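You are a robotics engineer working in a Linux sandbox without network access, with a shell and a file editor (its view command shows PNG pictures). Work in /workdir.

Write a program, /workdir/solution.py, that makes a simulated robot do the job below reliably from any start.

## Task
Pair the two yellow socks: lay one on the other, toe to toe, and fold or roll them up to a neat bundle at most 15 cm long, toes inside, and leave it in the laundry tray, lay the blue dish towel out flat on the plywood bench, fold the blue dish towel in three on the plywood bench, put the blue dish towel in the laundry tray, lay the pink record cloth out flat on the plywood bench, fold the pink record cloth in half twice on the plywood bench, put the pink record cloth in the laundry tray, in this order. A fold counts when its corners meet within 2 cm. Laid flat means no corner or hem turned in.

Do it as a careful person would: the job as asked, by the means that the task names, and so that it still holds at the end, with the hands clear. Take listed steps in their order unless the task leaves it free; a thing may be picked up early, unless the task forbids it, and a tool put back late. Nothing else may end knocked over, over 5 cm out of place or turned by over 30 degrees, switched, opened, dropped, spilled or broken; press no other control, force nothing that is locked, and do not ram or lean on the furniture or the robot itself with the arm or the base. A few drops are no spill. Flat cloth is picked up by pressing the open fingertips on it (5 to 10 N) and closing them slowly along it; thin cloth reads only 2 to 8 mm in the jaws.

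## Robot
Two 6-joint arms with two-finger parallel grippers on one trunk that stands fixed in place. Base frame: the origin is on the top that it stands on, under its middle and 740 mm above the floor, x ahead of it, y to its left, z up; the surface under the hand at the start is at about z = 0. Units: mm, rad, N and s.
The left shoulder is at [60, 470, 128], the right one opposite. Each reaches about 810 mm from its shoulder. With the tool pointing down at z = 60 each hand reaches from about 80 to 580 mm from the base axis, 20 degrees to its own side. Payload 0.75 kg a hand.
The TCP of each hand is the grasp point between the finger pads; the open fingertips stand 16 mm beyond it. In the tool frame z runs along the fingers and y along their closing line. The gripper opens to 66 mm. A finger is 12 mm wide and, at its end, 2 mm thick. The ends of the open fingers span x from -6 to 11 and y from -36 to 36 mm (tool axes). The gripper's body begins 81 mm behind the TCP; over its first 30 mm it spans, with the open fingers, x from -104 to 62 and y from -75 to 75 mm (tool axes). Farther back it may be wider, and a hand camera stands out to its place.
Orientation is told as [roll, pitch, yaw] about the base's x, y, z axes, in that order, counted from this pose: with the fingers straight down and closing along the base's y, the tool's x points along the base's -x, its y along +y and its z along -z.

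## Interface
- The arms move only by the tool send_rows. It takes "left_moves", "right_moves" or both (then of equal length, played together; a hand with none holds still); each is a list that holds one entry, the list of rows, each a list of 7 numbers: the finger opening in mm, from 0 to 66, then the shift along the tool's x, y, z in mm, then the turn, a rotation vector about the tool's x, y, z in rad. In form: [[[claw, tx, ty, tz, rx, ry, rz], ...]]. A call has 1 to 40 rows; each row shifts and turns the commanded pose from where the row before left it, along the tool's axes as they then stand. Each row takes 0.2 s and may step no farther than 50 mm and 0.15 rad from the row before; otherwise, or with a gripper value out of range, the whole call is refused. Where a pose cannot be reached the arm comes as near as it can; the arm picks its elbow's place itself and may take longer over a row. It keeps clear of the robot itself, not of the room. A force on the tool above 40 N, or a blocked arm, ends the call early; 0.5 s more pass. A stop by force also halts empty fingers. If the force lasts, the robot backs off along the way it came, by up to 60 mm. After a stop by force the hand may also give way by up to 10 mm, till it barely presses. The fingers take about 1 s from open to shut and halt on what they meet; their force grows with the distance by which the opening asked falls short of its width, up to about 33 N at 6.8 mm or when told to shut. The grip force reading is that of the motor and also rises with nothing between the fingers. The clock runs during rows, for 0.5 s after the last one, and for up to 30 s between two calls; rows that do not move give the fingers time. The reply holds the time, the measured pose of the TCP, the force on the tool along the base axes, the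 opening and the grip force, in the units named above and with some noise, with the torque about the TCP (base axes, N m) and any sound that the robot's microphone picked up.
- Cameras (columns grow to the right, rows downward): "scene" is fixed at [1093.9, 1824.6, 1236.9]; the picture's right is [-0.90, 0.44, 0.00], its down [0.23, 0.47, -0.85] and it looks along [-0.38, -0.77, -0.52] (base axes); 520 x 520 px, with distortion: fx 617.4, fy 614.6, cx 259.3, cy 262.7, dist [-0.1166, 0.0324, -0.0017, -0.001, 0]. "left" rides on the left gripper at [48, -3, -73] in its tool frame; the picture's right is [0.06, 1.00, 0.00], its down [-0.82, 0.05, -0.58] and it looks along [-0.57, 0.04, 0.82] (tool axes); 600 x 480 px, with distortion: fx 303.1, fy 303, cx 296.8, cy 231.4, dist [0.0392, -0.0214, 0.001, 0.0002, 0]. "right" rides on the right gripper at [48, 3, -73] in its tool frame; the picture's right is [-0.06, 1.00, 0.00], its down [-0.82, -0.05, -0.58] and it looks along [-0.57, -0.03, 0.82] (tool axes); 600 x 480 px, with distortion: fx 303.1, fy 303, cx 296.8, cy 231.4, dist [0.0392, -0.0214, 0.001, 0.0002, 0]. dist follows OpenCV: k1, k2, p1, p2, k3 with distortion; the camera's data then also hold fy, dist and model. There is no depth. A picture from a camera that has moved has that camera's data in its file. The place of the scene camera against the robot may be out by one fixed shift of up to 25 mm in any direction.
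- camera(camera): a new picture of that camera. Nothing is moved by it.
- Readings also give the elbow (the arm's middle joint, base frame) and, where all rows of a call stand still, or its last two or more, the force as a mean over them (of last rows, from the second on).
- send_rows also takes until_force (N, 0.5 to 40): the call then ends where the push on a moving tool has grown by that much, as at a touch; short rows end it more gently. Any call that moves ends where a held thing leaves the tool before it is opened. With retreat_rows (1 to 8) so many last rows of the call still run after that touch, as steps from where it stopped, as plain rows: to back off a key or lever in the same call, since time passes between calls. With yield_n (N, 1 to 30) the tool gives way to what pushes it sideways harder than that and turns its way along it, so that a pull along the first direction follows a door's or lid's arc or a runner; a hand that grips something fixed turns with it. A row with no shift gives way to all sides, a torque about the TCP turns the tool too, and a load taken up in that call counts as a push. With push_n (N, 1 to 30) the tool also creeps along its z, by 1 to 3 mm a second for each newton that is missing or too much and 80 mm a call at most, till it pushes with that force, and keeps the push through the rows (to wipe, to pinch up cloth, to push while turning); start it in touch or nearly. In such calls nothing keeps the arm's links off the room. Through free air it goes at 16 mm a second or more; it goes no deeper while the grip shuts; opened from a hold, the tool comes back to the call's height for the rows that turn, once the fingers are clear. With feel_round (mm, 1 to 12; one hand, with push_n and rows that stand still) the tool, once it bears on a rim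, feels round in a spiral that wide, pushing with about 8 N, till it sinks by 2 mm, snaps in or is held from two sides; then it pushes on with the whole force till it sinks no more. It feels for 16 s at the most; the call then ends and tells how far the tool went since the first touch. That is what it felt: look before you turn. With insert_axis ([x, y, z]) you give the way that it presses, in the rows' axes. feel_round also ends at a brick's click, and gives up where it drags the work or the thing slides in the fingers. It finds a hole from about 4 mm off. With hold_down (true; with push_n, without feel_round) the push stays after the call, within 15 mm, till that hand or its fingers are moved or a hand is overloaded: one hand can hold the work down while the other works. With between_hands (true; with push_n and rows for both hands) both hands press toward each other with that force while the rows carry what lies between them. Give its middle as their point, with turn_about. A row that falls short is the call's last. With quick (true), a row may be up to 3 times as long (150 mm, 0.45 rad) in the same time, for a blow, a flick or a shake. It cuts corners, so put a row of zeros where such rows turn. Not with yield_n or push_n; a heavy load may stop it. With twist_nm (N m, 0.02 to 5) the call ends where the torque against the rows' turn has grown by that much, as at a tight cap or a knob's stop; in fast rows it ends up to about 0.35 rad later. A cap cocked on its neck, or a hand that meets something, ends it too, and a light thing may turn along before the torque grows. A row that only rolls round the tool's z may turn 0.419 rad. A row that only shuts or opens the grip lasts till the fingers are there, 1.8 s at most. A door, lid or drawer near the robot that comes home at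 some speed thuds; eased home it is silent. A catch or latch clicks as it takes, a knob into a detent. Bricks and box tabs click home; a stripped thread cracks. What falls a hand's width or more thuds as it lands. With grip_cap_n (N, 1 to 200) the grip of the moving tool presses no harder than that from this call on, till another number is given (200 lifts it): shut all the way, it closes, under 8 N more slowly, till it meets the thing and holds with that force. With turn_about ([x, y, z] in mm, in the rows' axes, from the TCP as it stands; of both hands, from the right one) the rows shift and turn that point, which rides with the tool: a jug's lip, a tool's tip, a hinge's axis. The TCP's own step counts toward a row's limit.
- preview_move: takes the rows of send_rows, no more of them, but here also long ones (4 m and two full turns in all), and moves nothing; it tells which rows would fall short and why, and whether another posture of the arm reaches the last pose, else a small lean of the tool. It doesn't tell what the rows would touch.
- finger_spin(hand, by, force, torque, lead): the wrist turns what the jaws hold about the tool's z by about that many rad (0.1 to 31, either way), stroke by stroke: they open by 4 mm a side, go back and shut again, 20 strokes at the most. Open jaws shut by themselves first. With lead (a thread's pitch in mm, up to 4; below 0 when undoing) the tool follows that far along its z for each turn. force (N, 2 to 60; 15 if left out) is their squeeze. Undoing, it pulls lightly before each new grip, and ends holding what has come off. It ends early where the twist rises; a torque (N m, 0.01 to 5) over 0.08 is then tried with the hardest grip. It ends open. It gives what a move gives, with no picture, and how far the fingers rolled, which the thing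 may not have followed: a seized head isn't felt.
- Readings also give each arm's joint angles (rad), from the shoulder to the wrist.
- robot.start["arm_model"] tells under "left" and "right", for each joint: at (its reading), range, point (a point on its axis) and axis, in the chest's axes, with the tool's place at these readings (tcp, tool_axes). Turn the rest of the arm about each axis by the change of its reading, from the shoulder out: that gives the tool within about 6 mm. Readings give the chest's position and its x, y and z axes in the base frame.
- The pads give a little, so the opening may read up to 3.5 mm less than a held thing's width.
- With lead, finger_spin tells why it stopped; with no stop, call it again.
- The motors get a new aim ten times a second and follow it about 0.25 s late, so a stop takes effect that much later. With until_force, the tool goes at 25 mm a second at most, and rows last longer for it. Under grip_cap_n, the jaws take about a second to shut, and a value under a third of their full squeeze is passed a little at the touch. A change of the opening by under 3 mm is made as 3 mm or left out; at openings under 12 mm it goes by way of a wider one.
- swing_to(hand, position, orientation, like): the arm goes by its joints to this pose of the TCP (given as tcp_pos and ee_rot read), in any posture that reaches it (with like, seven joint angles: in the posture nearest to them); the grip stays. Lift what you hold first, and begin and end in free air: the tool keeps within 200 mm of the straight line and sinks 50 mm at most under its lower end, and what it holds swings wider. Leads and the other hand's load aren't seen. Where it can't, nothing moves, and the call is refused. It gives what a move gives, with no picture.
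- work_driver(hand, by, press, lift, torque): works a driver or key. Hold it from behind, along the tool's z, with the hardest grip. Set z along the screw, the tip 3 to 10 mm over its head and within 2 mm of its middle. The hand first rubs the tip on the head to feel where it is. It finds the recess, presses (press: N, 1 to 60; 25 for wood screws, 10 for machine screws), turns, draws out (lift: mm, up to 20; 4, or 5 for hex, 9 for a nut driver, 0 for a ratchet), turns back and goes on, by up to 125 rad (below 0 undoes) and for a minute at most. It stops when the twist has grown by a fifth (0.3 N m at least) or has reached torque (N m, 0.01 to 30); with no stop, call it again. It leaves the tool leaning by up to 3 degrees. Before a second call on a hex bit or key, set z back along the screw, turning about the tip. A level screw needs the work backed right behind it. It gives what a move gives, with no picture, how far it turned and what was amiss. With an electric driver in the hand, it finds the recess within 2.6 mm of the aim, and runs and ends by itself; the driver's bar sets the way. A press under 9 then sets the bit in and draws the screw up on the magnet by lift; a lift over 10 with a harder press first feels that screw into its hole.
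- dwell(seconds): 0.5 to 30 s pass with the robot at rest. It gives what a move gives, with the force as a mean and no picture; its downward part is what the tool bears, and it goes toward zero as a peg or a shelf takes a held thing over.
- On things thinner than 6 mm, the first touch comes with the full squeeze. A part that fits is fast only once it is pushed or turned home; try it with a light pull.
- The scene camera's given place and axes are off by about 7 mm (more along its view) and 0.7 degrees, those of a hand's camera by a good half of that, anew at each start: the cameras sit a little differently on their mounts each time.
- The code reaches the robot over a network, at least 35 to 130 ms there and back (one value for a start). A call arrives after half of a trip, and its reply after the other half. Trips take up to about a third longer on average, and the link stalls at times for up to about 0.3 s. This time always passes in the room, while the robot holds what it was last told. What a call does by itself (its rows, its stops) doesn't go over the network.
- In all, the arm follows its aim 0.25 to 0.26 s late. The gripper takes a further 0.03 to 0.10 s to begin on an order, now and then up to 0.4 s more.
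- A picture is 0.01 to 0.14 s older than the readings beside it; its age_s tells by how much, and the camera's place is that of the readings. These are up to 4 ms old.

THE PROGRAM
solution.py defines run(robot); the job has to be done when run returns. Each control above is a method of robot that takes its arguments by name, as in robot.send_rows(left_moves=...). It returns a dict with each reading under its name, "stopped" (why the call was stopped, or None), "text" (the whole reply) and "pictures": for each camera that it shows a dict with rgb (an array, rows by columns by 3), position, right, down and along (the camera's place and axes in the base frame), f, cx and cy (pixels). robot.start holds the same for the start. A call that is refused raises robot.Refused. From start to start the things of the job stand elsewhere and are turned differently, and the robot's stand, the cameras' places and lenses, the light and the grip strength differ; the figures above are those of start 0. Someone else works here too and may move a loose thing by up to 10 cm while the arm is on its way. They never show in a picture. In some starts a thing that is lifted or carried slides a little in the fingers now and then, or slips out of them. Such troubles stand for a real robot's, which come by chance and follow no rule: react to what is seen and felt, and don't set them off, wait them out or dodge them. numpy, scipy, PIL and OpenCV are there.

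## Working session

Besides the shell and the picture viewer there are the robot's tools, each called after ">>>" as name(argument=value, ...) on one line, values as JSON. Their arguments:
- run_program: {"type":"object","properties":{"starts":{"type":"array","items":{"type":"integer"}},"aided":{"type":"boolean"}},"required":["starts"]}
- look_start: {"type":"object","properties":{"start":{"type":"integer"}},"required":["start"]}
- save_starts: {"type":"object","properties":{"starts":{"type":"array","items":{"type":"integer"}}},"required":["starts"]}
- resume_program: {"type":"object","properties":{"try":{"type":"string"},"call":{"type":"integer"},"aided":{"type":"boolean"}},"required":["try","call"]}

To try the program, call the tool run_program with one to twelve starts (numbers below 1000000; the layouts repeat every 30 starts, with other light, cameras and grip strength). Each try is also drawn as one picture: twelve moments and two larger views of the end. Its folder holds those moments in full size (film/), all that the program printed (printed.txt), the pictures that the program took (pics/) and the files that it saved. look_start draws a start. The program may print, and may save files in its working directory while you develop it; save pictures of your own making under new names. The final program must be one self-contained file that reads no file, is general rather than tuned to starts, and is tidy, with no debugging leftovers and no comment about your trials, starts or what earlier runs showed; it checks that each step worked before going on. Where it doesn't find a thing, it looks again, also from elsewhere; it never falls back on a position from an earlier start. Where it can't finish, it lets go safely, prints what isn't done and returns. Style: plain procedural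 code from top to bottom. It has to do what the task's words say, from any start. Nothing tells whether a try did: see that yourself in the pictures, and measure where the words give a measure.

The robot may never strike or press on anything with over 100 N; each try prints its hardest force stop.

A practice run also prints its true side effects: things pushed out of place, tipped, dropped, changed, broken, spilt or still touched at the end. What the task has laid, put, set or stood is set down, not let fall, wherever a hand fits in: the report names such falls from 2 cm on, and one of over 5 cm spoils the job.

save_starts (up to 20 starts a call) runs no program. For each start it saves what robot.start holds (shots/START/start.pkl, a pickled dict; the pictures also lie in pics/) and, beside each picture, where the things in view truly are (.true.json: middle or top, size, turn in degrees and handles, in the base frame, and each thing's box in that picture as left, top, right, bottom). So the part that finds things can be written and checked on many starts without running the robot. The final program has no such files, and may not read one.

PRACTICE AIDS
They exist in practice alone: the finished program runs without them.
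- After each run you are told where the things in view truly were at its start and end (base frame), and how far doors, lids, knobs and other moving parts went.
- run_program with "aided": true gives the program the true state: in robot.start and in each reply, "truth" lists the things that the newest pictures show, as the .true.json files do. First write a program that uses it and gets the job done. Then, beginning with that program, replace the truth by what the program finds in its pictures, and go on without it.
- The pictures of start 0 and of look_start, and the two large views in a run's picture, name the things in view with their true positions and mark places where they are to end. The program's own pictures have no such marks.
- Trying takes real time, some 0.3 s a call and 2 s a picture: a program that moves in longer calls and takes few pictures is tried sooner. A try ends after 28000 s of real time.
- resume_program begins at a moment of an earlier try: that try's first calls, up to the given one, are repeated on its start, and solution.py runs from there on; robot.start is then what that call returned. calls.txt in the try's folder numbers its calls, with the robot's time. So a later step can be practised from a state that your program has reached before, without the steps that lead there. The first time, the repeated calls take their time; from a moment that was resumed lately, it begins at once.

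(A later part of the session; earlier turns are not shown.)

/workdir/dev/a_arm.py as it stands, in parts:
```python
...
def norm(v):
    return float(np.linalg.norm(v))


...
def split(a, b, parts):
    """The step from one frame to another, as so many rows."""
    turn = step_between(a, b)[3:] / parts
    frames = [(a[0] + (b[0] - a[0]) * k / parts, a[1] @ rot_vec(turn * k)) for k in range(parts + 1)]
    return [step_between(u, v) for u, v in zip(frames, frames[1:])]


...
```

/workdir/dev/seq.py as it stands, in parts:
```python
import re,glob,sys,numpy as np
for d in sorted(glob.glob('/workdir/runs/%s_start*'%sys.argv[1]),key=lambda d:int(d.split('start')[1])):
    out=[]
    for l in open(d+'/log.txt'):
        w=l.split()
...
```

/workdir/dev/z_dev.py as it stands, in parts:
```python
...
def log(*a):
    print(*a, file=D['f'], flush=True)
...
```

>>> run_program(starts=[61,65,72,67,62,66,74,77,71,80,83,84], aided=true)

```text
start 61: the program ran to its end; ended at 400 s after 315 calls; force stops 0; side effects: wash cloth is still touched; picture: runs/026_start61/film.png
truly, at the start (base frame, mm): wash tray top [484.0, 447.0, 4.0], turned 89.0 degrees; yellow sock middle [315.0, 64.0, 3.0], its own corners (two of the hem, then the upper outer ends) [[381.0, -108.0, 6.0], [232.0, 45.0, 2.0], [302.0, 258.0, 2.0], [372.0, 230.0, 6.0]], the middle of its top edge [330.0, 37.0, 2.0], 100% lying open; yellow sock middle [182.0, 188.0, 14.0], its own corners (two of the hem, then the upper outer ends) [[134.0, 213.0, 8.0], [235.0, 166.0, 1.0], [249.0, 213.0, 2.0], [240.0, 151.0, 13.0]], the middle of its top edge [151.0, 176.0, 22.0], 38% lying open; blue dish towel middle [578.0, -303.0, 24.0], its own corners [[550.0, -447.0, 1.0], [510.0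, -336.0, 1.0], [518.0, -180.0, 1.0], [544.0, -315.0, 45.0]], 21% lying open; plywood bench top [310.0, 50.0, 0.0], turned 90.0 degrees; pink record cloth middle [273.0, -266.0, 16.0], its own corners [[313.0, -353.0, 1.0], [290.0, -291.0, 1.0], [306.0, -155.0, 1.0], [298.0, -281.0, 20.0]], 26% lying open; laundry tray middle [484.0, 447.0, 18.0], turned 89.0 degrees
truly, at the end (base frame, mm): wash tray top [484.0, 447.0, 4.0], turned 89.0 degrees; yellow sock middle [575.0, 561.0, 25.0], its own corners (two of the hem, then the upper outer ends) [[583.0, 559.0, 20.0], [508.0, 547.0, 5.0], [552.0, 511.0, 24.0], [611.0, 512.0, 6.0]], the middle of its top edge [601.0, 531.0, 5.0], 35% lying open; blue dish towel middle [582.0, -303.0, 20.0], its own corners [[550.0, -447.0, 1.0], [510.0, -336.0, 1.0], [517.0, -182.0, 1.0], [550.0, -305.0, 42.0]], 22% lying open; plywood bench top [310.0, 50.0, 0.0], turned 90.0 degrees; pink record cloth middle [215.0, 11.0, 102.0], its own corners [[240.0, 148.0, 68.0], [193.0, 138.0, 58.0], [195.0, -124.0, 40.0], [230.0, -106.0, 42.0]], 19% lying open; laundry tray middle [484.0, 447.0, 18.0], turned 89.0 degrees
crashed, see log

start 65: the program ran to its end; ended at 401 s after 311 calls; force stops 0; side effects: none; picture: runs/026_start65/film.png
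truly, at the start (base frame, mm): wash tray top [443.0, 432.0, 4.0], turned 87.0 degrees; yellow sock middle [524.0, 21.0, 3.0], its own corners (two of the hem, then the upper outer ends) [[427.0, 178.0, 6.0], [602.0, 54.0, 2.0], [572.0, -168.0, 3.0], [498.0, -154.0, 6.0]], the middle of its top edge [505.0, 44.0, 2.0], 100% lying open; yellow sock middle [117.0, 182.0, 14.0], its own corners (two of the hem, then the upper outer ends) [[78.0, 221.0, 8.0], [160.0, 144.0, 1.0], [188.0, 186.0, 2.0], [160.0, 129.0, 13.0]], the middle of its top edge [83.0, 180.0, 22.0], 37% lying open; blue dish towel middle [528.0, -303.0, 24.0], its own corners [[500.0, -447.0, 1.0], [460.0, -336.0, 1.0], [468.0, -180.0, 1.0], [494.0, -315.0, 45.0]], 21% lying open; plywood bench top [260.0, 50.0, 0.0], turned 90.0 degrees; pink record cloth middle [261.0, -319.0, 17.0], its own corners [[316.0, -392.0, 1.0], [273.0, -332.0, 1.0], [293.0, -203.0, 1.0], [304.0, -331.0, 21.0]], 26% lying open; laundry tray middle [443.0, 432.0, 18.0], turned 87.0 degrees
truly, at the end (base frame, mm): wash tray top [445.0, 434.0, 4.0], turned 87.0 degrees; yellow sock middle [528.0, 499.0, 22.0], its own corners (two of the hem, then the upper outer ends) [[522.0, 515.0, 24.0], [577.0, 542.0, 5.0], [556.0, 537.0, 43.0], [494.0, 542.0, 40.0]], the middle of its top edge [493.0, 534.0, 20.0], 30% lying open; yellow sock middle [531.0, 502.0, 22.0], its own corners (two of the hem, then the upper outer ends) [[543.0, 534.0, 26.0], [575.0, 539.0, 7.0], [564.0, 548.0, 29.0], [511.0, 556.0, 24.0]], the middle of its top edge [491.0, 520.0, 15.0], 29% lying open; blue dish towel middle [543.0, -304.0, 20.0], its own corners [[502.0, -446.0, 1.0], [462.0, -333.0, 1.0], [500.0, -171.0, 1.0], [517.0, -304.0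, 44.0]], 23% lying open; plywood bench top [260.0, 50.0, 0.0], turned 90.0 degrees; pink record cloth middle [311.0, 30.0, 3.0], its own corners [[422.0, 166.0, 1.0], [174.0, 118.0, 14.0], [187.0, -96.0, 8.0], [446.0, -89.0, 3.0]], 87% lying open; laundry tray middle [445.0, 434.0, 18.0], turned 87.0 degrees
crashed, see log

start 72: the program ran to its end; ended at 400 s after 319 calls; force stops 0; side effects: none; picture: runs/026_start72/film.png
truly, at the start (base frame, mm): wash tray top [473.0, 428.0, 4.0], turned 81.0 degrees; yellow sock middle [315.0, 44.0, 3.0], its own corners (two of the hem, then the upper outer ends) [[406.0, -118.0, 6.0], [236.0, 15.0, 2.0], [277.0, 235.0, 3.0], [350.0, 216.0, 6.0]], the middle of its top edge [334.0, 20.0, 2.0], 100% lying open; yellow sock middle [190.0, 164.0, 14.0], its own corners (two of the hem, then the upper outer ends) [[139.0, 182.0, 8.0], [245.0, 149.0, 1.0], [253.0, 198.0, 2.0], [253.0, 135.0, 13.0]], the middle of its top edge [161.0, 148.0, 22.0], 38% lying open; blue dish towel middle [588.0, -308.0, 20.0], its own corners [[504.0, -436.0, 1.0], [505.0, -330.0, 1.0], [524.0, -198.0, 1.0], [713.0, -245.0, 1.0]], 26% lying open; plywood bench top [310.0, 50.0, 0.0], turned 90.0 degrees; pink record cloth middle [371.0, -327.0, 19.0], its own corners [[425.0, -409.0, 1.0], [389.0, -344.0, 1.0], [380.0, -206.0, 1.0], [395.0, -341.0, 47.0]], 25% lying open; laundry tray middle [473.0, 428.0, 18.0], turned 81.0 degrees; teal mailer left inner wall middle [300.0, -428.0, -168.0], turned to 0.0 degrees (shut 90.0, open 0.0)
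truly, at the end (base frame, mm): wash tray top [472.0, 426.0, 4.0], turned 81.0 degrees; yellow sock middle [576.0, 519.0, 22.0], its own corners (two of the hem, then the upper outer ends) [[599.0, 520.0, 22.0], [504.0, 470.0, 5.0], [583.0, 504.0, 31.0], [632.0, 513.0, 44.0]], the middle of its top edge [593.0, 462.0, 20.0], 40% lying open; blue dish towel middle [588.0, -308.0, 20.0], its own corners [[504.0, -436.0, 1.0], [505.0, -330.0, 1.0], [524.0, -198.0, 1.0], [713.0, -245.0, 1.0]], 26% lying open; plywood bench top [310.0, 50.0, 0.0], turned 90.0 degrees; pink record cloth middle [561.0, 499.0, 38.0], its own corners [[500.0, 471.0, 23.0], [504.0, 444.0, 29.0], [630.0, 430.0, 5.0], [574.0, 490.0, 37.0]], 25% lying open; laundry tray middle [472.0, 426.0, 18.0], turned 81.0 degrees; teal mailer left inner wall middle [300.0, -428.0, -168.0], turned to 0.0 degrees (shut 90.0, open 0.0)
truly, parts that move: teal mailer left inner wall turns from 90 (shut) to 0 (open) degrees: 0 at the start, 0 to 0 on the way, 0 at the end
crashed, see log

start 67: the program ran to its end; ended at 401 s after 314 calls; force stops 0; side effects: none; picture: runs/026_start67/film.png
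truly, at the start (base frame, mm): wash tray top [501.0, 439.0, 4.0], turned 95.0 degrees; yellow sock middle [525.0, 51.0, 3.0], its own corners (two of the hem, then the upper outer ends) [[610.0, 216.0, 6.0], [445.0, 77.0, 2.0], [493.0, -142.0, 3.0], [566.0, -121.0, 6.0]], the middle of its top edge [543.0, 75.0, 2.0], 100% lying open; yellow sock middle [211.0, 156.0, 14.0], its own corners (two of the hem, then the upper outer ends) [[163.0, 184.0, 7.0], [262.0, 130.0, 1.0], [279.0, 177.0, 2.0], [266.0, 115.0, 13.0]], the middle of its top edge [179.0, 146.0, 22.0], 38% lying open; blue dish towel middle [578.0, -303.0, 24.0], its own corners [[550.0, -447.0, 1.0], [510.0, -336.0, 1.0], [518.0, -180.0, 1.0], [544.0, -315.0, 45.0]], 21% lying open; plywood bench top [310.0, 50.0, 0.0], turned 90.0 degrees; pink record cloth middle [358.0, -278.0, 14.0], its own corners [[409.0, -364.0, 1.0], [386.0, -307.0, 1.0], [420.0, -170.0, 1.0], [344.0, -284.0, 41.0]], 31% lying open; laundry tray middle [501.0, 439.0, 18.0], turned 95.0 degrees
truly, at the end (base frame, mm): wash tray top [501.0, 439.0, 4.0], turned 95.0 degrees; yellow sock middle [582.0, 539.0, 21.0], its own corners (two of the hem, then the upper outer ends) [[594.0, 526.0, 26.0], [517.0, 585.0, 5.0], [560.0, 572.0, 38.0], [624.0, 572.0, 34.0]], the middle of its top edge [612.0, 594.0, 13.0], 38% lying open; yellow sock middle [582.0, 538.0, 21.0], its own corners (two of the hem, then the upper outer ends) [[584.0, 538.0, 25.0], [540.0, 573.0, 9.0], [561.0, 579.0, 34.0], [621.0, 588.0, 16.0]], the middle of its top edge [608.0, 578.0, 13.0], 30% lying open; blue dish towel middle [391.0, 3.0, 6.0], its own corners [[196.0, -125.0, 1.0], [281.0, -2.0, 1.0], [544.0, 123.0, 28.0], [561.0, -96.0, 12.0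]], 70% lying open; plywood bench top [310.0, 50.0, 0.0], turned 90.0 degrees; pink record cloth middle [584.0, 356.0, 9.0], its own corners [[528.0, 290.0, 10.0], [529.0, 290.0, 8.0], [526.0, 287.0, 7.0], [537.0, 286.0, 5.0]], 26% lying open; laundry tray middle [501.0, 439.0, 18.0], turned 95.0 degrees
crashed, see log

start 62: the program ran to its end; ended at 402 s after 295 calls; force stops 1, the hardest at 46 N; side effects: wash dish is still touched; picture: runs/026_start62/film.png
truly, at the start (base frame, mm): wash tray top [403.0, 449.0, 4.0], turned 88.0 degrees; yellow sock middle [574.0, 43.0, 3.0], its own corners (two of the hem, then the upper outer ends) [[477.0, -115.0, 6.0], [652.0, 11.0, 2.0], [621.0, 232.0, 3.0], [547.0, 217.0, 6.0]], the middle of its top edge [555.0, 20.0, 2.0], 100% lying open; yellow sock middle [216.0, 204.0, 14.0], its own corners (two of the hem, then the upper outer ends) [[176.0, 242.0, 8.0], [259.0, 167.0, 1.0], [287.0, 208.0, 2.0], [260.0, 151.0, 13.0]], the middle of its top edge [182.0, 202.0, 22.0], 38% lying open; blue dish towel middle [578.0, -303.0, 24.0], its own corners [[550.0, -447.0, 1.0], [510.0, -336.0, 1.0], [518.0, -179.0, 1.0], [544.0, -315.0, 45.0]], 21% lying open; plywood bench top [310.0, 50.0, 0.0], turned 90.0 degrees; pink record cloth middle [298.0, -267.0, 14.0], its own corners [[346.0, -355.0, 1.0], [317.0, -284.0, 1.0], [329.0, -150.0, 1.0], [301.0, -263.0, 36.0]], 27% lying open; laundry tray middle [403.0, 449.0, 18.0], turned 88.0 degrees
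truly, at the end (base frame, mm): wash tray top [403.0, 449.0, 4.0], turned 88.0 degrees; yellow sock middle [460.0, 529.0, 19.0], its own corners (two of the hem, then the upper outer ends) [[428.0, 460.0, 10.0], [523.0, 550.0, 7.0], [465.0, 553.0, 5.0], [470.0, 574.0, 6.0]], the middle of its top edge [460.0, 498.0, 42.0], 34% lying open; yellow sock middle [496.0, 531.0, 39.0], its own corners (two of the hem, then the upper outer ends) [[444.0, 509.0, 44.0], [542.0, 555.0, 7.0], [505.0, 575.0, 6.0], [563.0, 551.0, 10.0]], the middle of its top edge [477.0, 511.0, 39.0], 32% lying open; blue dish towel middle [396.0, -102.0, 5.0], its own corners [[255.0, -306.0, 1.0], [530.0, -297.0, 1.0], [535.0, 51.0, 31.0], [287.0, 49.0, 31.0]], 86% lying open; plywood bench top [310.0, 50.0, 0.0], turned 90.0 degrees; pink record cloth middle [283.0, -432.0, 19.0], its own corners [[226.0, -449.0, 1.0], [325.0, -480.0, 2.0], [375.0, -422.0, 2.0], [280.0, -415.0, 48.0]], 23% lying open; laundry tray middle [403.0, 449.0, 18.0], turned 88.0 degrees
crashed, see log

start 66: the program ran to its end; ended at 401 s after 291 calls; force stops 0; side effects: wash cloth is still touched; picture: runs/026_start66/film.png
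truly, at the start (base frame, mm): wash tray top [464.0, 410.0, 4.0], turned 85.0 degrees; yellow sock middle [526.0, 46.0, 3.0], its own corners (two of the hem, then the upper outer ends) [[635.0, 196.0, 6.0], [452.0, 85.0, 2.0], [464.0, -139.0, 3.0], [539.0, -130.0, 6.0]], the middle of its top edge [548.0, 67.0, 2.0], 100% lying open; yellow sock middle [158.0, 211.0, 14.0], its own corners (two of the hem, then the upper outer ends) [[106.0, 230.0, 7.0], [214.0, 196.0, 1.0], [221.0, 246.0, 2.0], [221.0, 182.0, 13.0]], the middle of its top edge [129.0, 195.0, 22.0], 38% lying open; blue dish towel middle [578.0, -303.0, 24.0], its own corners [[550.0, -447.0, 1.0], [510.0, -336.0, 1.0], [518.0, -180.0, 1.0], [544.0, -315.0, 45.0]], 21% lying open; plywood bench top [310.0, 50.0, 0.0], turned 90.0 degrees; pink record cloth middle [339.0, -301.0, 15.0], its own corners [[437.0, -355.0, 1.0], [380.0, -302.0, 1.0], [311.0, -188.0, 1.0], [304.0, -273.0, 19.0]], 33% lying open; laundry tray middle [464.0, 410.0, 18.0], turned 85.0 degrees; teal mailer left inner wall middle [300.0, -428.0, -168.0], turned to 0.0 degrees (shut 90.0, open 0.0)
truly, at the end (base frame, mm): wash tray top [464.0, 411.0, 4.0], turned 85.0 degrees; yellow sock middle [579.0, 482.0, 18.0], its own corners (two of the hem, then the upper outer ends) [[564.0, 477.0, 5.0], [549.0, 439.0, 6.0], [599.0, 475.0, 6.0], [619.0, 494.0, 7.0]], the middle of its top edge [597.0, 495.0, 37.0], 34% lying open; yellow sock middle [556.0, 496.0, 39.0], its own corners (two of the hem, then the upper outer ends) [[505.0, 465.0, 12.0], [585.0, 526.0, 33.0], [543.0, 516.0, 14.0], [593.0, 539.0, 30.0]], the middle of its top edge [567.0, 470.0, 38.0], 30% lying open; blue dish towel middle [373.0, 367.0,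 15.0], its own corners [[520.0, 407.0, 5.0], [379.0, 204.0, 1.0], [265.0, 284.0, 46.0], [345.0, 504.0, 5.0]], 44% lying open; plywood bench top [310.0, 50.0, 0.0], turned 90.0 degrees; pink record cloth middle [389.0, -147.0, 10.0], its own corners [[452.0, -231.0, 1.0], [463.0, -152.0, 2.0], [346.0, -67.0, 22.0], [371.0, -133.0, 14.0]], 36% lying open; laundry tray middle [464.0, 411.0, 18.0], turned 85.0 degrees; teal mailer left inner wall middle [300.0, -428.0, -168.0], turned to 0.0 degrees (shut 90.0, open 0.0); stick parts board middle [300.0, -340.0, -308.0], turned 90.0 degrees
truly, parts that move: teal mailer left inner wall turns from 90 (shut) to 0 (open) degrees: 0 at the start, 0 to 0 on the way, 0 at the end
crashed, see log

start 74: the program ran to its end; ended at 401 s after 293 calls; force stops 0; side effects: none; picture: runs/026_start74/film.png
truly, at the start (base frame, mm): wash tray top [458.0, 423.0, 4.0], turned 85.0 degrees; yellow sock middle [315.0, 43.0, 3.0], its own corners (two of the hem, then the upper outer ends) [[398.0, 209.0, 6.0], [234.0, 68.0, 2.0], [285.0, -150.0, 3.0], [358.0, -128.0, 6.0]], the middle of its top edge [332.0, 68.0, 2.0], 100% lying open; yellow sock middle [174.0, 229.0, 14.0], its own corners (two of the hem, then the upper outer ends) [[120.0, 243.0, 8.0], [230.0, 218.0, 1.0], [233.0, 268.0, 2.0], [238.0, 205.0, 13.0]], the middle of its top edge [145.0, 211.0, 22.0], 38% lying open; blue dish towel middle [578.0, -303.0, 24.0], its own corners [[550.0, -447.0, 1.0], [510.0, -336.0, 1.0], [518.0, -180.0, 1.0], [544.0, -315.0, 45.0]], 21% lying open; plywood bench top [310.0, 50.0, 0.0], turned 90.0 degrees; pink record cloth middle [284.0, -319.0, 14.0], its own corners [[351.0, -399.0,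 1.0], [307.0, -339.0, 1.0], [303.0, -169.0, 1.0], [323.0, -340.0, 29.0]], 33% lying open; laundry tray middle [458.0, 423.0, 18.0], turned 85.0 degrees
truly, at the end (base frame, mm): yellow sock middle [569.0, 511.0, 13.0], its own corners (two of the hem, then the upper outer ends) [[525.0, 516.0, 5.0], [529.0, 523.0, 33.0], [555.0, 462.0, 5.0], [586.0, 525.0, 5.0]], the middle of its top edge [582.0, 543.0, 5.0], 45% lying open; yellow sock middle [545.0, 483.0, 32.0], its own corners (two of the hem, then the upper outer ends) [[540.0, 454.0, 9.0], [584.0, 524.0, 24.0], [540.0, 547.0, 23.0], [599.0, 525.0, 37.0]], the middle of its top edge [541.0, 455.0, 37.0], 34% lying open; blue dish towel middle [388.0, 395.0, 13.0], its own corners [[338.0, 529.0, 5.0], [310.0, 310.0, 37.0], [399.0, 227.0, 12.0], [406.0, 346.0, 5.0]], 38% lying open; plywood bench top [310.0, 50.0, 0.0], turned 90.0 degrees; pink record cloth middle [321.0, 28.0, 7.0], its own corners [[393.0, -92.0, 6.0], [431.0, 126.0, 31.0], [309.0, 49.0, 12.0], [178.0, -68.0, 1.0]], 60% lying open; laundry tray middle [463.0, 430.0, 18.0], turned 85.0 degrees; ball bearing middle [386.0, 378.0, -301.0], turned 90.0 degrees
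crashed, see log

start 77: the program ran to its end; ended at 402 s after 284 calls; force stops 0; side effects: none; picture: runs/026_start77/film.png
truly, at the start (base frame, mm): wash tray top [468.0, 443.0, 4.0], turned 93.0 degrees; yellow sock middle [525.0, 30.0, 3.0], its own corners (two of the hem, then the upper outer ends) [[600.0, -140.0, 6.0], [443.0, 9.0, 2.0], [504.0, 224.0, 3.0], [575.0, 199.0, 6.0]], the middle of its top edge [541.0, 5.0, 2.0], 100% lying open; yellow sock middle [197.0, 210.0, 14.0], its own corners (two of the hem, then the upper outer ends) [[157.0, 248.0, 8.0], [240.0, 173.0, 1.0], [268.0, 215.0, 2.0], [241.0, 157.0, 13.0]], the middle of its top edge [163.0, 208.0, 22.0], 38% lying open; blue dish towel middle [582.0, -310.0, 22.0], its own corners [[515.0, -436.0, 5.0], [494.0, -341.0, 1.0], [530.0, -189.0, 1.0], [620.0, -286.0, 58.0]], 22% lying open; plywood bench top [310.0, 50.0, 0.0], turned 90.0 degrees; pink record cloth middle [364.0, -304.0, 16.0], its own corners [[441.0, -351.0, 2.0], [386.0, -320.0, 1.0], [351.0, -151.0, 1.0], [409.0, -333.0, 28.0]], 32% lying open; laundry tray middle [468.0, 443.0, 18.0], turned 93.0 degrees; teal mailer left inner wall middle [300.0, -428.0, -168.0], turned to 0.0 degrees (shut 90.0, open 0.0)
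truly, at the end (base frame, mm): wash tray top [468.0, 443.0, 4.0], turned 93.0 degrees; yellow sock middle [546.0, 538.0, 15.0], its own corners (two of the hem, then the upper outer ends) [[620.0, 501.0, 12.0], [520.0, 565.0, 25.0], [494.0, 546.0, 6.0], [539.0, 505.0, 10.0]], the middle of its top edge [586.0, 555.0, 17.0], 42% lying open; yellow sock middle [550.0, 534.0, 43.0], its own corners (two of the hem, then the upper outer ends) [[495.0, 507.0, 36.0], [594.0, 565.0, 28.0], [567.0, 570.0, 26.0], [613.0, 565.0, 37.0]], the middle of its top edge [535.0, 517.0, 39.0], 31% lying open; blue dish towel middle [388.0, 8.0, 2.0], its own corners [[580.0, -132.0, 3.0], [593.0, 134.0, 1.0], [191.0, 151.0, 1.0], [204.0, -98.0, 18.0]], 97% lying open; plywood bench top [310.0, 50.0, 0.0], turned 90.0 degrees; pink record cloth middle [298.0, -435.0, 16.0], its own corners [[384.0, -468.0, 4.0], [313.0, -462.0, 1.0], [334.0, -361.0, 1.0], [340.0, -441.0, 40.0]], 23% lying open; laundry tray middle [468.0, 443.0, 18.0], turned 93.0 degrees; teal mailer left inner wall middle [300.0, -428.0, -168.0], turned to 0.0 degrees (shut 90.0, open 0.0); small white button middle [365.0, -275.0, -297.0], turned 90.0 degrees
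truly, parts that move: teal mailer left inner wall turns from 90 (shut) to 0 (open) degrees: 0 at the start, 0 to 0 on the way, 0 at the end
crashed, see log

start 71: the program ran to its end; ended at 400 s after 285 calls; force stops 0; side effects: none; picture: runs/026_start71/film.png
truly, at the start (base frame, mm): wash tray top [451.0, 423.0, 4.0], turned 92.0 degrees; yellow sock middle [265.0, 73.0, 3.0], its own corners (two of the hem, then the upper outer ends) [[343.0, 241.0, 6.0], [184.0, 96.0, 2.0], [241.0, -121.0, 3.0], [312.0, -97.0, 6.0]], the middle of its top edge [281.0, 98.0, 2.0], 100% lying open; yellow sock middle [164.0, 257.0, 14.0], its own corners (two of the hem, then the upper outer ends) [[121.0, 291.0, 8.0], [212.0, 225.0, 1.0], [234.0, 270.0, 2.0], [214.0, 210.0, 13.0]], the middle of its top edge [131.0, 252.0, 22.0], 38% lying open; blue dish towel middle [528.0, -303.0, 24.0], its own corners [[500.0, -447.0, 1.0], [460.0, -336.0, 1.0], [468.0, -180.0, 1.0], [494.0, -315.0, 45.0]], 21% lying open; plywood bench top [260.0, 50.0, 0.0], turned 90.0 degrees; pink record cloth middle [216.0, -293.0, 16.0], its own corners [[269.0, -380.0, 1.0], [242.0, -315.0, 1.0], [228.0, -174.0, 1.0], [219.0, -305.0, 47.0]], 30% lying open; laundry tray middle [451.0, 423.0, 18.0], turned 92.0 degrees; teal mailer left inner wall middle [250.0, -428.0, -168.0], turned to 0.0 degrees (shut 90.0, open 0.0)
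truly, at the end (base frame, mm): wash tray top [451.0, 423.0, 4.0], turned 92.0 degrees; yellow sock middle [541.0, 513.0, 14.0], its own corners (two of the hem, then the upper outer ends) [[505.0, 523.0, 5.0], [520.0, 484.0, 5.0], [577.0, 470.0, 6.0], [577.0, 528.0, 6.0]], the middle of its top edge [538.0, 546.0, 11.0], 37% lying open; yellow sock middle [542.0, 529.0, 29.0], its own corners (two of the hem, then the upper outer ends) [[495.0, 506.0, 21.0], [585.0, 552.0, 5.0], [550.0, 556.0, 9.0], [593.0, 566.0, 5.0]], the middle of its top edge [533.0, 496.0, 30.0], 35% lying open; blue dish towel middle [387.0, 14.0, 2.0], its own corners [[187.0, 155.0, 5.0], [192.0, -113.0, 11.0], [588.0, -130.0, 6.0], [580.0, 143.0, 21.0]], 97% lying open; plywood bench top [260.0, 50.0, 0.0], turned 90.0 degrees; pink record cloth middle [521.0, 525.0, 49.0], its own corners [[581.0, 492.0, 49.0], [599.0, 534.0, 31.0], [522.0, 489.0, 23.0], [463.0, 537.0, 14.0]], 22% lying open; laundry tray middle [451.0, 423.0, 18.0], turned 92.0 degrees; small white button middle [315.0, -275.0, -297.0], turned 90.0 degrees
truly, parts that move: teal mailer left inner wall turns from 90 (shut) to 0 (open) degrees: 0 at the start, 0 to 0 on the way, 0 at the end
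crashed, see log

start 80: the program ran to its end; ended at 400 s after 297 calls; force stops 1, the hardest at 40 N; side effects: wash dish is still touched; picture: runs/026_start80/film.png
truly, at the start (base frame, mm): wash tray top [406.0, 445.0, 4.0], turned 87.0 degrees; yellow sock middle [526.0, 30.0, 3.0], its own corners (two of the hem, then the upper outer ends) [[627.0, -125.0, 6.0], [449.0, -4.0, 2.0], [474.0, 219.0, 3.0], [549.0, 205.0, 6.0]], the middle of its top edge [546.0, 8.0, 2.0], 100% lying open; yellow sock middle [189.0, 231.0, 14.0], its own corners (two of the hem, then the upper outer ends) [[134.0, 237.0, 8.0], [246.0, 229.0, 1.0], [242.0, 279.0, 2.0], [256.0, 217.0, 13.0]], the middle of its top edge [163.0, 209.0, 22.0], 38% lying open; blue dish towel middle [578.0, -303.0, 24.0], its own corners [[550.0, -447.0, 1.0], [510.0, -336.0, 1.0], [518.0, -179.0, 1.0], [544.0, -315.0, 45.0]], 21% lying open; plywood bench top [310.0, 50.0, 0.0], turned 90.0 degrees; pink record cloth middle [326.0, -263.0, 16.0], its own corners [[373.0, -349.0, 1.0], [348.0, -285.0, 1.0], [367.0, -145.0, 1.0], [339.0, -278.0, 33.0]], 29% lying open; laundry tray middle [406.0, 445.0, 18.0], turned 87.0 degrees; teal mailer right lid wing middle [137.0, -156.0, -168.0], turned to 0.0 degrees (shut 90.0, open 0.0)
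truly, at the end (base frame, mm): yellow sock middle [496.0, 537.0, 34.0], its own corners (two of the hem, then the upper outer ends) [[452.0, 494.0, 13.0], [527.0, 562.0, 15.0], [473.0, 554.0, 19.0], [532.0, 582.0, 12.0]], the middle of its top edge [502.0, 512.0, 35.0], 34% lying open; blue dish towel middle [280.0, -88.0, 170.0], its own corners [[297.0, 115.0, 54.0], [277.0, 76.0, 310.0], [275.0, -275.0, 315.0], [266.0, -286.0, 44.0]], 22% lying open; plywood bench top [310.0, 50.0, 0.0], turned 90.0 degrees; pink record cloth middle [485.0, 530.0, 43.0], its own corners [[419.0, 501.0, 5.0], [497.0, 544.0, 46.0], [480.0, 474.0, 8.0], [440.0, 503.0, 26.0]], 26% lying open
truly, parts that move: teal mailer right lid wing turns from 90 (shut) to 0 (open) degrees: 0 at the start, 0 to 0 on the way, 0 at the end; teal mailer left inner wall turns from 90 (shut) to 0 (open) degrees: 0 at the start, 0 to 0 on the way, 0 at the end; teal mailer left front ear turns from 90 (shut) to 0 (open) degrees: -0 at the start, -0 to -0 on the way, -0 at the end; teal mailer left outer wall turns from 90 (shut) to 0 (open) degrees: -0 at the start, -0 to -0 on the way, -0 at the end; teal mailer left back ear turns from 90 (shut) to 0 (open) degrees: 0 at the start, 0 to 0 on the way, 0 at the end; teal mailer front wall turns from 90 (shut) to 0 (open) degrees: 0 at the start, 0 to 0 on the way, 0 at the end; teal mailer back wall turns from 90 (shut) to 0 (open) degrees: -0 at the start, -0 to -0 on the way, -0 at the end; teal mailer lid turns from 90 (shut) to 0 (open) degrees: -0 at the start, -0 to -0 on the way, -0 at the end
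crashed, see log

start 83: the program ran to its end; ended at 400 s after 297 calls; force stops 1, the hardest at 40 N; side effects: wash dish is still touched; picture: runs/026_start83/film.png
truly, at the start (base frame, mm): wash tray top [448.0, 439.0, 4.0], turned 98.0 degrees; yellow sock middle [575.0, 41.0, 3.0], its own corners (two of the hem, then the upper outer ends) [[501.0, -129.0, 7.0], [657.0, 21.0, 2.0], [594.0, 236.0, 3.0], [523.0, 210.0, 6.0]], the middle of its top edge [559.0, 16.0, 2.0], 100% lying open; yellow sock middle [182.0, 191.0, 14.0], its own corners (two of the hem, then the upper outer ends) [[129.0, 206.0, 8.0], [238.0, 180.0, 1.0], [242.0, 230.0, 2.0], [247.0, 166.0, 13.0]], the middle of its top edge [154.0, 173.0, 22.0], 38% lying open; blue dish towel middle [583.0, -306.0, 23.0], its own corners [[550.0, -433.0, 2.0], [505.0, -335.0, 12.0], [489.0, -194.0, 1.0], [661.0, -260.0, 1.0]], 21% lying open; plywood bench top [310.0, 50.0, 0.0], turned 90.0 degrees; pink record cloth middle [388.0, -286.0, 17.0], its own corners [[438.0, -369.0, 1.0], [398.0, -297.0, 1.0], [430.0, -176.0, 1.0], [417.0, -321.0, 28.0]], 27% lying open; laundry tray middle [448.0, 439.0, 18.0], turned 98.0 degrees
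truly, at the end (base frame, mm): wash tray top [448.0, 439.0, 4.0], turned 98.0 degrees; yellow sock middle [503.0, 534.0, 20.0], its own corners (two of the hem, then the upper outer ends) [[490.0, 487.0, 16.0], [566.0, 555.0, 5.0], [484.0, 539.0, 6.0], [456.0, 498.0, 8.0]], the middle of its top edge [508.0, 506.0, 51.0], 35% lying open; yellow sock middle [531.0, 556.0, 36.0], its own corners (two of the hem, then the upper outer ends) [[510.0, 540.0, 42.0], [558.0, 572.0, 10.0], [504.0, 572.0, 21.0], [559.0, 577.0, 5.0]], the middle of its top edge [526.0, 532.0, 47.0], 29% lying open; blue dish towel middle [428.0, -186.0, 11.0], its own corners [[560.0, -336.0, 1.0], [454.0, -240.0, 1.0], [290.0, 9.0, 1.0], [380.0, -120.0, 3.0]], 41% lying open; plywood bench top [310.0, 50.0, 0.0], turned 90.0 degrees; pink record cloth middle [545.0, 364.0, 9.0], its own corners [[506.0, 297.0, 21.0], [493.0, 310.0, 5.0], [482.0, 314.0, 5.0], [512.0, 296.0, 38.0]], 29% lying open; teal mailer left outer wall middle [300.0, -363.0, -168.0], turned to -0.0 degrees (shut 90.0, open 0.0); teal mailer left inner wall middle [300.0, -428.0, -168.0], turned to 0.0 degrees (shut 90.0, open 0.0); big button board middle [300.0, -90.0, -315.0], turned 90.0 degrees; small white button middle [365.0, -405.0, -297.0], turned 90.0 degrees; teal mailer left back ear middle [220.0, -353.0, -168.0], turned to 0.0 degrees (shut 90.0, open 0.0); stick parts board middle [300.0, -340.0, -308.0], turned 90.0 degrees
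truly, parts that move: teal mailer left inner wall turns from 90 (shut) to 0 (open) degrees: 0 at the start, 0 to 0 on the way, 0 at the end; teal mailer left outer wall turns from 90 (shut) to 0 (open) degrees: -0 at the start, -0 to -0 on the way, -0 at the end; teal mailer left back ear turns from 90 (shut) to 0 (open) degrees: 0 at the start, 0 to 0 on the way, 0 at the end
crashed, see log

start 84: the program ran to its end; ended at 400 s after 305 calls; force stops 0; side effects: none; picture: runs/026_start84/film.png
truly, at the start (base frame, mm): wash tray top [467.0, 403.0, 4.0], turned 89.0 degrees; yellow sock middle [315.0, 38.0, 3.0], its own corners (two of the hem, then the upper outer ends) [[400.0, -127.0, 6.0], [235.0, 12.0, 2.0], [283.0, 230.0, 2.0], [356.0, 209.0, 6.0]], the middle of its top edge [333.0, 14.0, 2.0], 100% lying open; yellow sock middle [200.0, 207.0, 14.0], its own corners (two of the hem, then the upper outer ends) [[145.0, 205.0, 8.0], [257.0, 213.0, 1.0], [246.0, 262.0, 2.0], [269.0, 202.0, 13.0]], the middle of its top edge [178.0, 182.0, 22.0], 38% lying open; blue dish towel middle [578.0, -303.0, 24.0], its own corners [[550.0, -447.0, 1.0], [510.0, -336.0, 1.0], [518.0, -180.0, 1.0], [544.0, -315.0, 45.0]], 21% lying open; plywood bench top [310.0, 50.0, 0.0], turned 90.0 degrees; pink record cloth middle [371.0, -254.0, 15.0], its own corners [[425.0, -347.0, 1.0], [395.0, -277.0, 1.0], [401.0, -131.0, 1.0], [366.0, -218.0, 15.0]], 31% lying open; laundry tray middle [467.0, 403.0, 18.0], turned 89.0 degrees; teal mailer left inner wall middle [300.0, -428.0, -168.0], turned to 0.0 degrees (shut 90.0, open 0.0); teal mailer left outer wall middle [300.0, -363.0, -168.0], turned to -0.0 degrees (shut 90.0, open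 0.0)
truly, at the end (base frame, mm): yellow sock middle [551.0, 474.0, 29.0], its own corners (two of the hem, then the upper outer ends) [[538.0, 485.0, 27.0], [574.0, 507.0, 26.0], [527.0, 520.0, 18.0], [579.0, 521.0, 29.0]], the middle of its top edge [554.0, 461.0, 13.0], 36% lying open; blue dish towel middle [401.0, 8.0, 3.0], its own corners [[207.0, -128.0, 1.0], [213.0, 137.0, 1.0], [519.0, 127.0, 10.0], [555.0, -117.0, 19.0]], 87% lying open; plywood bench top [310.0, 50.0, 0.0], turned 90.0 degrees; pink record cloth middle [530.0, 504.0, 44.0], its own corners [[467.0, 455.0, 15.0], [524.0, 497.0, 42.0], [619.0, 470.0, 14.0], [543.0, 452.0, 36.0]], 25% lying open; laundry tray middle [467.0, 403.0, 18.0], turned 89.0 degrees; teal mailer left outer wall middle [300.0, -363.0, -168.0], turned to -0.0 degrees (shut 90.0, open 0.0); small white button middle [365.0, -275.0, -297.0], turned 90.0 degrees; small green button middle [365.0, -340.0, -297.0], turned 90.0 degrees; teal mailer left inner wall middle [300.0, -428.0, -168.0], turned to 0.0 degrees (shut 90.0, open 0.0)
truly, parts that move: teal mailer left inner wall turns from 90 (shut) to 0 (open) degrees: 0 at the start, 0 to 0 on the way, 0 at the end; teal mailer left outer wall turns from 90 (shut) to 0 (open) degrees: -0 at the start, -0 to -0 on the way, -0 at the end
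crashed, see log
```

```bash
cd /workdir/runs; sed -i 's/in done/in done gaveup/' ../dev/seq.py; python3 ../dev/seq.py 026 | grep -v '^$' | cut -c1-800
```

```text
start61 socks(v13) socks(v17) <trail> socks(v22) PAIRED FOOT BUNDLE IN DONE 189.9 0.20(v44) <trail> 0.53(v47) <toward 228> 0.47(v51) s191>320 <away 300> 0.47(v54) s193>290 <away 270> 0.52(v58) <trail> 0.54(v62) FORCE s170>221 <toward 201> 0.98(v65) {255,265,241,267 29.8} 1.01(v67) {253,264,255,263 12.2} FOLD 
start62 0.21(v12) <trail> 0.41(v15) FORCE s340>398 <toward 378> FORCE 0.78(v19) <away 366> 0.79(v23) <toward 370> 0.77(v28) <toward 378> 0.60(v32) <trail> 0.40(v35) <away 358> 0.55(v39) TRAVEL 0.55(v43) TRAVEL 0.55(v47) TRAVEL 0.55(v51) <trail> 0.45(v54) s401>442 <away 422> 0.61(v57) <away 374> 0.98(v61) {270,268,408,399 13.9} 
start65 socks(v9) socks(v13) <trail> socks(v18) PAIRED FOOT BUNDLE IN DONE 182.6 0.23(v36) <trail> 0.44(v39) <toward 228> 0.48(v43) MISS s177>320 <away 300> 0.50(v46) <trail> 0.60(v50) <away 232> 0.66(v54) <toward 231> 0.70(v57) FORCE s190>201 <away 190> 0.81(v61) FORCE s197>215 <toward 197> 
start66 0.22(v12) <trail> 0.45(v15) s414>448 <away 428> 0.61(v18) FORCE s195>224 <away 204> 0.64(v23) MISS <away 358> 1.00(v27) {267,269,406,418 14.8} <away 240> 0.98(v32) {394,408,273,266 10.9} FOLD size[142._278.]_fill_0.99 size[216.81_292.81]_fill_0.77 GAVEUP 0.27(v52) <trail> 0.36(v55) <trail> 0.34(v58) <trail> 0.37(v61) <trail> 
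start67 socks(v13) socks(v18) <trail> socks(v23) PAIRED FOOT BUNDLE IN DONE 197.0 0.26(v45) <trail> 0.52(v49) <away 236> 0.70(v52) <away 225> 1.00(v56) {252,256,258,262 7.7} FOLD size[134._264.]_fill_0.97 FOLD size[132.86_133.15]_fill_0.97 size[137.95_138.4_]_fill_0.95 DONE 350.0 0.21(v71) <trail> 0.43(v74) FORCE s158>228 <away 208> 
start71 0.28(v7) <trail> 0.45(v11) FORCE s200>231 <toward 211> 0.61(v14) FORCE s158>166 <away 158> 0.98(v18) {256,257,260,248 8.3} FOLD size[132.11_262.4_]_fill_0.99 FOLD size[151.83_179.06]_fill_0.82 GAVEUP 0.20(v28) <trail> 0.42(v32) s427>461 <away 441> 0.60(v35) FORCE s208>237 <away 217> 0.67(v40) FORCE s194>206 <toward 194> 0.69(v43) FORCE s315>332 <away 315> 0.96(v47) {260,272,416,390 22.7} <away 240> 
start72 socks(v13) socks(v17) <trail> socks(v22) <trail> socks(v27) PAIRED FOOT DOUBTED BUNDLE BUNDLE DOUBTED IN DONE 234.2 0.19(v58) <trail> 0.45(v61) <toward 234> 0.49(v65) <away 230> 0.52(v68) <away 227> 1.02(v72) {260,254,268,260 9.8} MISS FOLD size[172.07_292.61]_fill_0.74 size[172.07_292.61]_fill_0.74 GAVEUP 
start74 0.21(v9) <trail> 0.45(v13) s343>442 <away 422> 0.85(v16) <toward 390> 0.87(v21) {461,350,127,804 672.9} <trail> 0.51(v24) FORCE s343>391 <away 371> 1.02(v28) {268,275,422,402 16.4} <away 243> 1.05(v33) {410,410,283,279 9.8} FOLD size[141.28_297.13]_fill_0.96 size[189.04_331.58]_fill_0.72 GAVEUP 0.19(v47) <trail> 0.29(v50) <trail> 0.55(v53) <away 215> 
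start77 0.23(v9) <trail> 0.34(v13) <trail> 0.42(v17) s429>463 <away 443> 0.59(v20) FORCE s203>233 <away 213> 0.70(v25) FORCE s195>222 <toward 202> 0.85(v28) {400,344,244,278 52.5} FORCE s217>220 <away 217> 0.66(v33) FORCE s334>352 <away 334> 0.82(v36) <trail> 0.33(v39) <trail> 0.53(v42) <away 369> 0.99(v46) {270,268,412,400 20.4} <away 241> 0.98(v51) {397,398,278,268 24.5} 
start80 0.28(v3) <trail> 0.39(v6) s294>328 <away 308> 0.54(v9) <away 224> 0.81(v13) <away 229> 0.99(v16) {261,247,260,264 10.1} FOLD size[140.___299.26]_fill_0.87 size[140.___299.26]_fill_0.87 GAVEUP 0.22(v23) <trail> 0.40(v26) s426>460 <away 440> 0.62(v29) MISS FORCE s174>226 <away 206> FORCE 0.74(v34) <away 363> 0.98(v38) {277,269,408,389 15.1} <away 240> 0.86(v42) {393,336,280,260 57.7} <toward 238> 0.83(v45) 
start83 0.25(v3) <trail> 0.33(v6) <trail> 0.33(v9) <trail> 0.33(v12) <trail> 0.46(v15) FORCE s195>222 <away 202> 0.62(v19) FORCE s186>223 <toward 203> 0.83(v22) <toward 225> 0.99(v25) {254,265,253,257 16.8} 0.99(v27) {249,264,253,257 15.9} <away 225> 0.96(v31) {249,253,261,250 9.0} FOLD size[133.73_260.34]_fill_0.97 FOLD size[129.63_159.75]_fill_0.83 FORCE size[139.99_162.63]_fill_0.90 GAVEUP 0.20(v47) <trail> 0.40(v50) DOUBTED 0.42(v53) 
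start84 0.30(v3) <trail> 0.57(v7) s289>323 <away 303> 0.60(v10) <away 218> 1.02(v14) {253,254,270,265 22.9} 1.04(v17) {263,256,268,268 21.7} <toward 234> 0.87(v21) {259,239,232,227 27.6} 0.90(v24) {268,238,254,221 30.4} <away 220> 1.04(v28) {258,259,274,267 20.4} 1.06(v31) {262,265,269,271 15.7} FOLD size[133.92_278.08]_fill_0.99 FOLD size[152.7__220.51]_fill_0.75 GAVEUP 0.23(v40) <trail> 0.40(v43) MISS MISS MISS 0.39(v47) s434>468 <away 448> 0.50(v50) FORCE s206>236 <away 216> 
```

```bash
cd /workdir/runs; cat > ../dev/fl.py <<'E'
"""fold results: fl.py RUN"""
import re,glob,sys,numpy as np,ast
for d in sorted(glob.glob('/workdir/runs/%s_start*'%sys.argv[1]),key=lambda d:int(d.split('start')[1])):
    L=[l for l in open(d+'/log.txt') if l.startswith('RES')]; print('==',d.split('_')[-1],next((l[4:].strip() for l in L if "'tries'" in l),''))
    for i,l in enumerate(L):
        w=l.split()
        if w[1] in ('fold','size','laid','hang','scooped','in','bundle'):
            m=re.search(r'view (\d+) t (\S+) (\[\[.*?\]\]) open (\S+) top (\S+)',l)
            if not m: print('  ',l[:100]); continue
            c=np.array(ast.literal_eval(m.group(3))); p=re.findall(r'-> (\S+)',' '.join(L[i-1:i]))
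            sp=max(np.linalg.norm((a-b)[:2]) for a in c for b in c)
            head=l[4:].split(' view')[0]; head=re.sub(r'array|\.0|\s+(?=\s)','',head)
            if w[1]=='fold': head='fold '+head.split('here')[1]
            if w[1]=='size': head=head.split(' sides')[0]
            print('  ',head[:70],' '.join(p),'v'+m.group(1),str(c.tolist()).replace(' ',''),'top',m.group(5),('spread %.0f'%sp if sp<100 else ''))
E
python3 ../dev/fl.py 026
```

```text
== start61 1 {'spine': 0, 'depth': 32, 'inset': 20, 'ridge': 40, 'tries': 1}
   bundle [106. 108.]  v32 [[375,-2,17],[300,-17,1],[343,-43,34],[404,-53,19]] top 53.0 
   scooped 8.0/16.6 v35 [[371,16,14],[297,2,6],[330,-6,44],[381,-28,31]] top 53.0 spread 89
   in tray [ 94. 115.43] -2  v38 [[583,559,20],[508,547,5],[552,511,24],[611,512,6]] top 70.0 
   fold  {'left': ([0., 0.]), 'right': ([0., 0.])} 2.1/27.3 2.1/26.1 v68 [[401,173,1],[216,156,4],[219,-105,2],[421,-82,18]] top 43.0 
== start62 2 {'spine': 0, 'depth': 32, 'inset': 20, 'ridge': 40, 'tries': 1}
== start65 5 {'spine': 0, 'depth': 42, 'inset': 20, 'ridge': 40, 'tries': 1}
   bundle [ 86.66 123.31]  v28 [[383,-3,19],[446,15,1],[416,11,40],[358,22,39]] top 46.0 spread 88
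   scooped 9.5/30.7 v31 [[374,-15,24],[429,-4,24],[403,-5,49],[356,11,53]] top 58.0 spread 75
   in tray [85.23 97.91] -41  v34 [[522,515,24],[577,542,5],[556,537,43],[494,542,40]] top 48.0 spread 83
== start66 6 {'spine': 0, 'depth': 42, 'inset': 20, 'ridge': 40, 'tries': 1}
   fold  {'left': ([-2., 2.]), 'right': ([-2., 0.])} 2.2/33.1 2.2/32.7 v34 [[569,137,1],[593,-132,1],[255,-165,3],[231,100,14]] top 46.0 
   laid  v34 [[585,131,1],[594,-135,1],[454,-138,7],[450,124,15]] top 18.0 
   size [142. 278.] fill 0.99  v38 [[578,130,1],[585,-138,1],[447,-140,8],[444,124,15]] top 15.0 
   scooped 2.2/32.7 v41 [[576,110,1],[585,-138,1],[447,-141,8],[459,114,27]] top 37.0 
   size [216.81 292.81] fill 0.77  v45 [[520,407,5],[379,204,1],[265,284,46],[345,504,5]] top 58.0 
== start67 7 {'spine': 1, 'depth': 42, 'inset': 20, 'ridge': 52, 'tries': 1}
   bundle [ 97.82 125.41]  v33 [[377,2,22],[297,41,2],[333,46,35],[397,58,34]] top 45.0 
   scooped 13.4/33.4 v36 [[369,18,44],[297,48,3],[335,53,43],[383,71,34]] top 77.0 spread 89
   in tray [107.25 108.24] -6  v39 [[594,526,26],[517,585,5],[560,572,38],[624,572,34]] top 45.0 
   fold  {'left': ([2., 2.]), 'right': ([0., 0.])} 2.1/13.0 1.9/32.6 v57 [[253,-124,1],[470,-112,6],[458,138,12],[249,137,1]] top 39.0 
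   hang  v57 [[197,-132,40],[231,-125,32],[235,128,43],[199,128,46]] top 168.0 
   laid  v57 [[306,-135,3],[309,-132,1],[309,127,1],[305,126,5]] top 16.0 
   size [134. 264.] fill 0.97  v59 [[305,-133,3],[307,-130,1],[305,126,1],[300,125,3]] top 16.0 
   fold  {'left': ([2., 2.])} 3.1/15.7 v60 [[303,-72,2],[304,-71,1],[295,132,1],[292,130,5]] top 43.0 
   hang  v60 [[299,-109,53],[302,-100,50],[301,-97,45],[317,-85,42]] top 174.0 spread 30
   size [132.86 133.15] fill 0.97  v62 [[286,3,5],[290,2,3],[287,2,1],[308,5,1]] top 30.0 spread 22
   scooped 2.7/27.1 v65 [[277,-12,6],[281,-14,4],[278,-14,1],[301,-12,1]] top 39.0 spread 24
   size [137.95 138.4 ] fill 0.95  v68 [[528,290,10],[529,290,8],[526,287,7],[537,286,5]] top 29.0 spread 11
== start71 11 {'spine': 0, 'depth': 32, 'inset': 20, 'ridge': 40, 'tries': 1}
   fold  {'left': ([2., 0.]), 'right': ([ 2., -2.])} 1.8/30.2 1.8/30.0 v19 [[521,119,8],[516,-139,1],[317,-138,1],[320,122,2]] top 48.0 
   hang  v19 [[246,125,42],[258,-126,43],[225,-133,45],[229,124,45]] top 166.0 
   laid  v19 [[308,129,1],[310,-131,1],[309,-134,1],[308,127,3]] top 8.0 
   size [132.11 262.4 ] fill 0.99  v21 [[302,126,1],[307,-130,1],[306,-132,1],[302,125,3]] top 7.0 
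   fold  {'left': ([ 2., -4.])} 1.8/29.6 v22 [[312,143,1],[309,-117,1],[288,-86,1],[321,135,3]] top 33.0 
   hang  v22 [[445,-53,1],[333,-121,1],[325,-78,35],[350,-69,33]] top 161.0 
   size [151.83 1796] fill 0.82  v24 [[453,-11,1],[413,-77,1],[313,-6,3],[349,-3,1]] top 39.0 
== start72 12 {'spine': 0, 'depth': 32, 'inset': 20, 'ridge': 52, 'tries': 1}
   bundle [119.21 211.59]  v37 [[390,43,40],[280,-41,2],[395,144,7],[446,104,5]] top 47.0 
   bundle [119.57 125.41]  v40 [[379,-6,18],[281,-44,1],[351,-33,53],[415,-28,47]] top 55.0 
   scooped 8.3/17.0 v48 [[380,2,25],[295,-27,13],[350,-14,34],[404,-14,65]] top 71.0 
   in tray [115.11 1333] -8  v52 [[598,520,24],[504,471,5],[573,502,41],[633,511,59]] top 66.0 
   fold  {'left': ([2., 2.]), 'right': ([2., 0.])} 1.9/27.1 v73 [[428,168,5],[239,135,12],[293,-117,4],[445,-86,14]] top 42.0 
   hang  v73 [[241,162,69],[201,115,53],[187,-129,96],[236,-77,8]] top 173.0 
   laid  v73 [[328,165,1],[304,108,14],[359,-142,1],[273,-77,1]] top 36.0 
   size [1727 292.61] fill 0.74  v75 [[321,162,1],[298,105,15],[352,-143,5],[273,-78,1]] top 36.0 
   size [1727 292.61] fill 0.74  v75 [[321,162,1],[298,105,15],[352,-143,5],[273,-78,1]] top 36.0 
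== start74 14 {'spine': 0, 'depth': 32, 'inset': 20, 'ridge': 52, 'tries': 1}
   fold  {'left': ([-6., 0.]), 'right': ([ 0., -2.])} 2.2/14.0 2.9/4.1 v35 [[229,157,1],[219,-115,8],[567,-125,1],[567,148,12]] top 37.0 
   laid  v35 [[441,164,8],[434,-106,12],[575,-123,1],[573,147,10]] top 22.0 
   size [141.28 297.13] fill 0.96  v38 [[438,162,6],[428,-104,11],[569,-128,1],[569,146,10]] top 23.0 
   scooped 2.4/33.1 v41 [[466,139,19],[429,-113,11],[570,-131,1],[564,139,10]] top 48.0 
   size [1894 331.58] fill 0.72  v44 [[338,529,5],[310,310,37],[399,227,12],[406,346,5]] top 51.0 
== start77 17 {'spine': 1, 'depth': 42, 'inset': 20, 'ridge': 52, 'tries': 1}
== start80 20 {'spine': 0, 'depth': 42, 'inset': 20, 'ridge': 40, 'tries': 1}
   fold  {'left': ([0., 0.]), 'right': ([2., 0.])} 1.9/26.5 1.9/10.3 v17 [[444,165,1],[465,-94,1],[252,-120,7],[238,143,1]] top 32.0 
   hang  v17 [[246,154,66],[237,-104,24],[232,-140,53],[231,120,50]] top 172.0 
   laid  v17 [[337,154,1],[301,-105,11],[325,-147,6],[295,115,1]] top 23.0 
   size [140. 299.26] fill 0.87  v19 [[332,153,2],[298,-102,12],[329,-149,6],[291,110,1]] top 16.0 
   size [140. 299.26] fill 0.87  v19 [[332,153,2],[298,-102,12],[329,-149,6],[291,110,1]] top 16.0 
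== start83 23 {'spine': 0, 'depth': 32, 'inset': 20, 'ridge': 52, 'tries': 1}
   fold  {'left': ([0., 0.]), 'right': ([ 0., -2.])} 2.4/4.5 1.9/32.0 v32 [[430,156,7],[247,127,9],[277,-131,1],[476,-97,1]] top 47.0 
   hang  v32 [[247,133,41],[220,125,46],[224,-132,54],[232,-127,40]] top 167.0 
   laid  v32 [[309,138,1],[307,128,15],[304,-130,1],[300,-125,2]] top 15.0 
   size [133.73 260.34] fill 0.97  v34 [[304,136,1],[303,126,16],[301,-128,1],[297,-124,2]] top 16.0 
   fold  {'left': ([2., 0.])} 2.0/31.7 v35 [[327,160,1],[328,150,13],[325,-74,2],[322,-81,1]] top 55.0 
   hang  v35 [[362,-91,20],[365,-69,38],[348,-82,48],[377,-105,19]] top 184.0 spread 38
   size [129.63 159.75] fill 0.83  v37 [[357,-23,8],[345,16,1],[324,-8,1],[364,-33,10]] top 33.0 spread 53
   scooped 1.5/32.3 v40 [[361,-31,8],[348,10,1],[323,-9,1],[366,-39,10]] top 45.0 spread 52
   size [139.99 162.63] fill 0.90  v43 [[506,297,21],[493,310,5],[482,314,5],[512,296,38]] top 38.0 spread 35
== start84 24 {'spine': 1, 'depth': 42, 'inset': 20, 'ridge': 52, 'tries': 1}
   fold  {'left': ([0., 0.]), 'right': ([ 4., -2.])} 2.2/9.5 2.2/8.3 v32 [[239,161,1],[452,152,1],[440,-105,15],[259,-83,1]] top 42.0 
   hang  v32 [[207,134,47],[206,124,43],[236,-129,40],[218,-108,54]] top 170.0 
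   laid  v32 [[305,130,6],[306,128,5],[301,-136,1],[315,-114,3]] top 12.0 
   size [133.92 2788] fill 0.99  v34 [[302,129,6],[303,127,4],[295,-131,1],[310,-110,3]] top 12.0 
   fold  {'left': ([2., 0.])} 2.0/5.8 v35 [[296,145,6],[297,146,5],[310,-113,1],[311,-56,2]] top 37.0 
   hang  v35 [[302,-96,37],[405,-31,7],[327,-131,1],[324,-113,58]] top 169.0 
   size [152.7 220.51] fill 0.75  v37 [[293,-11,1],[417,19,1],[370,-95,1],[307,5,2]] top 47.0 
```

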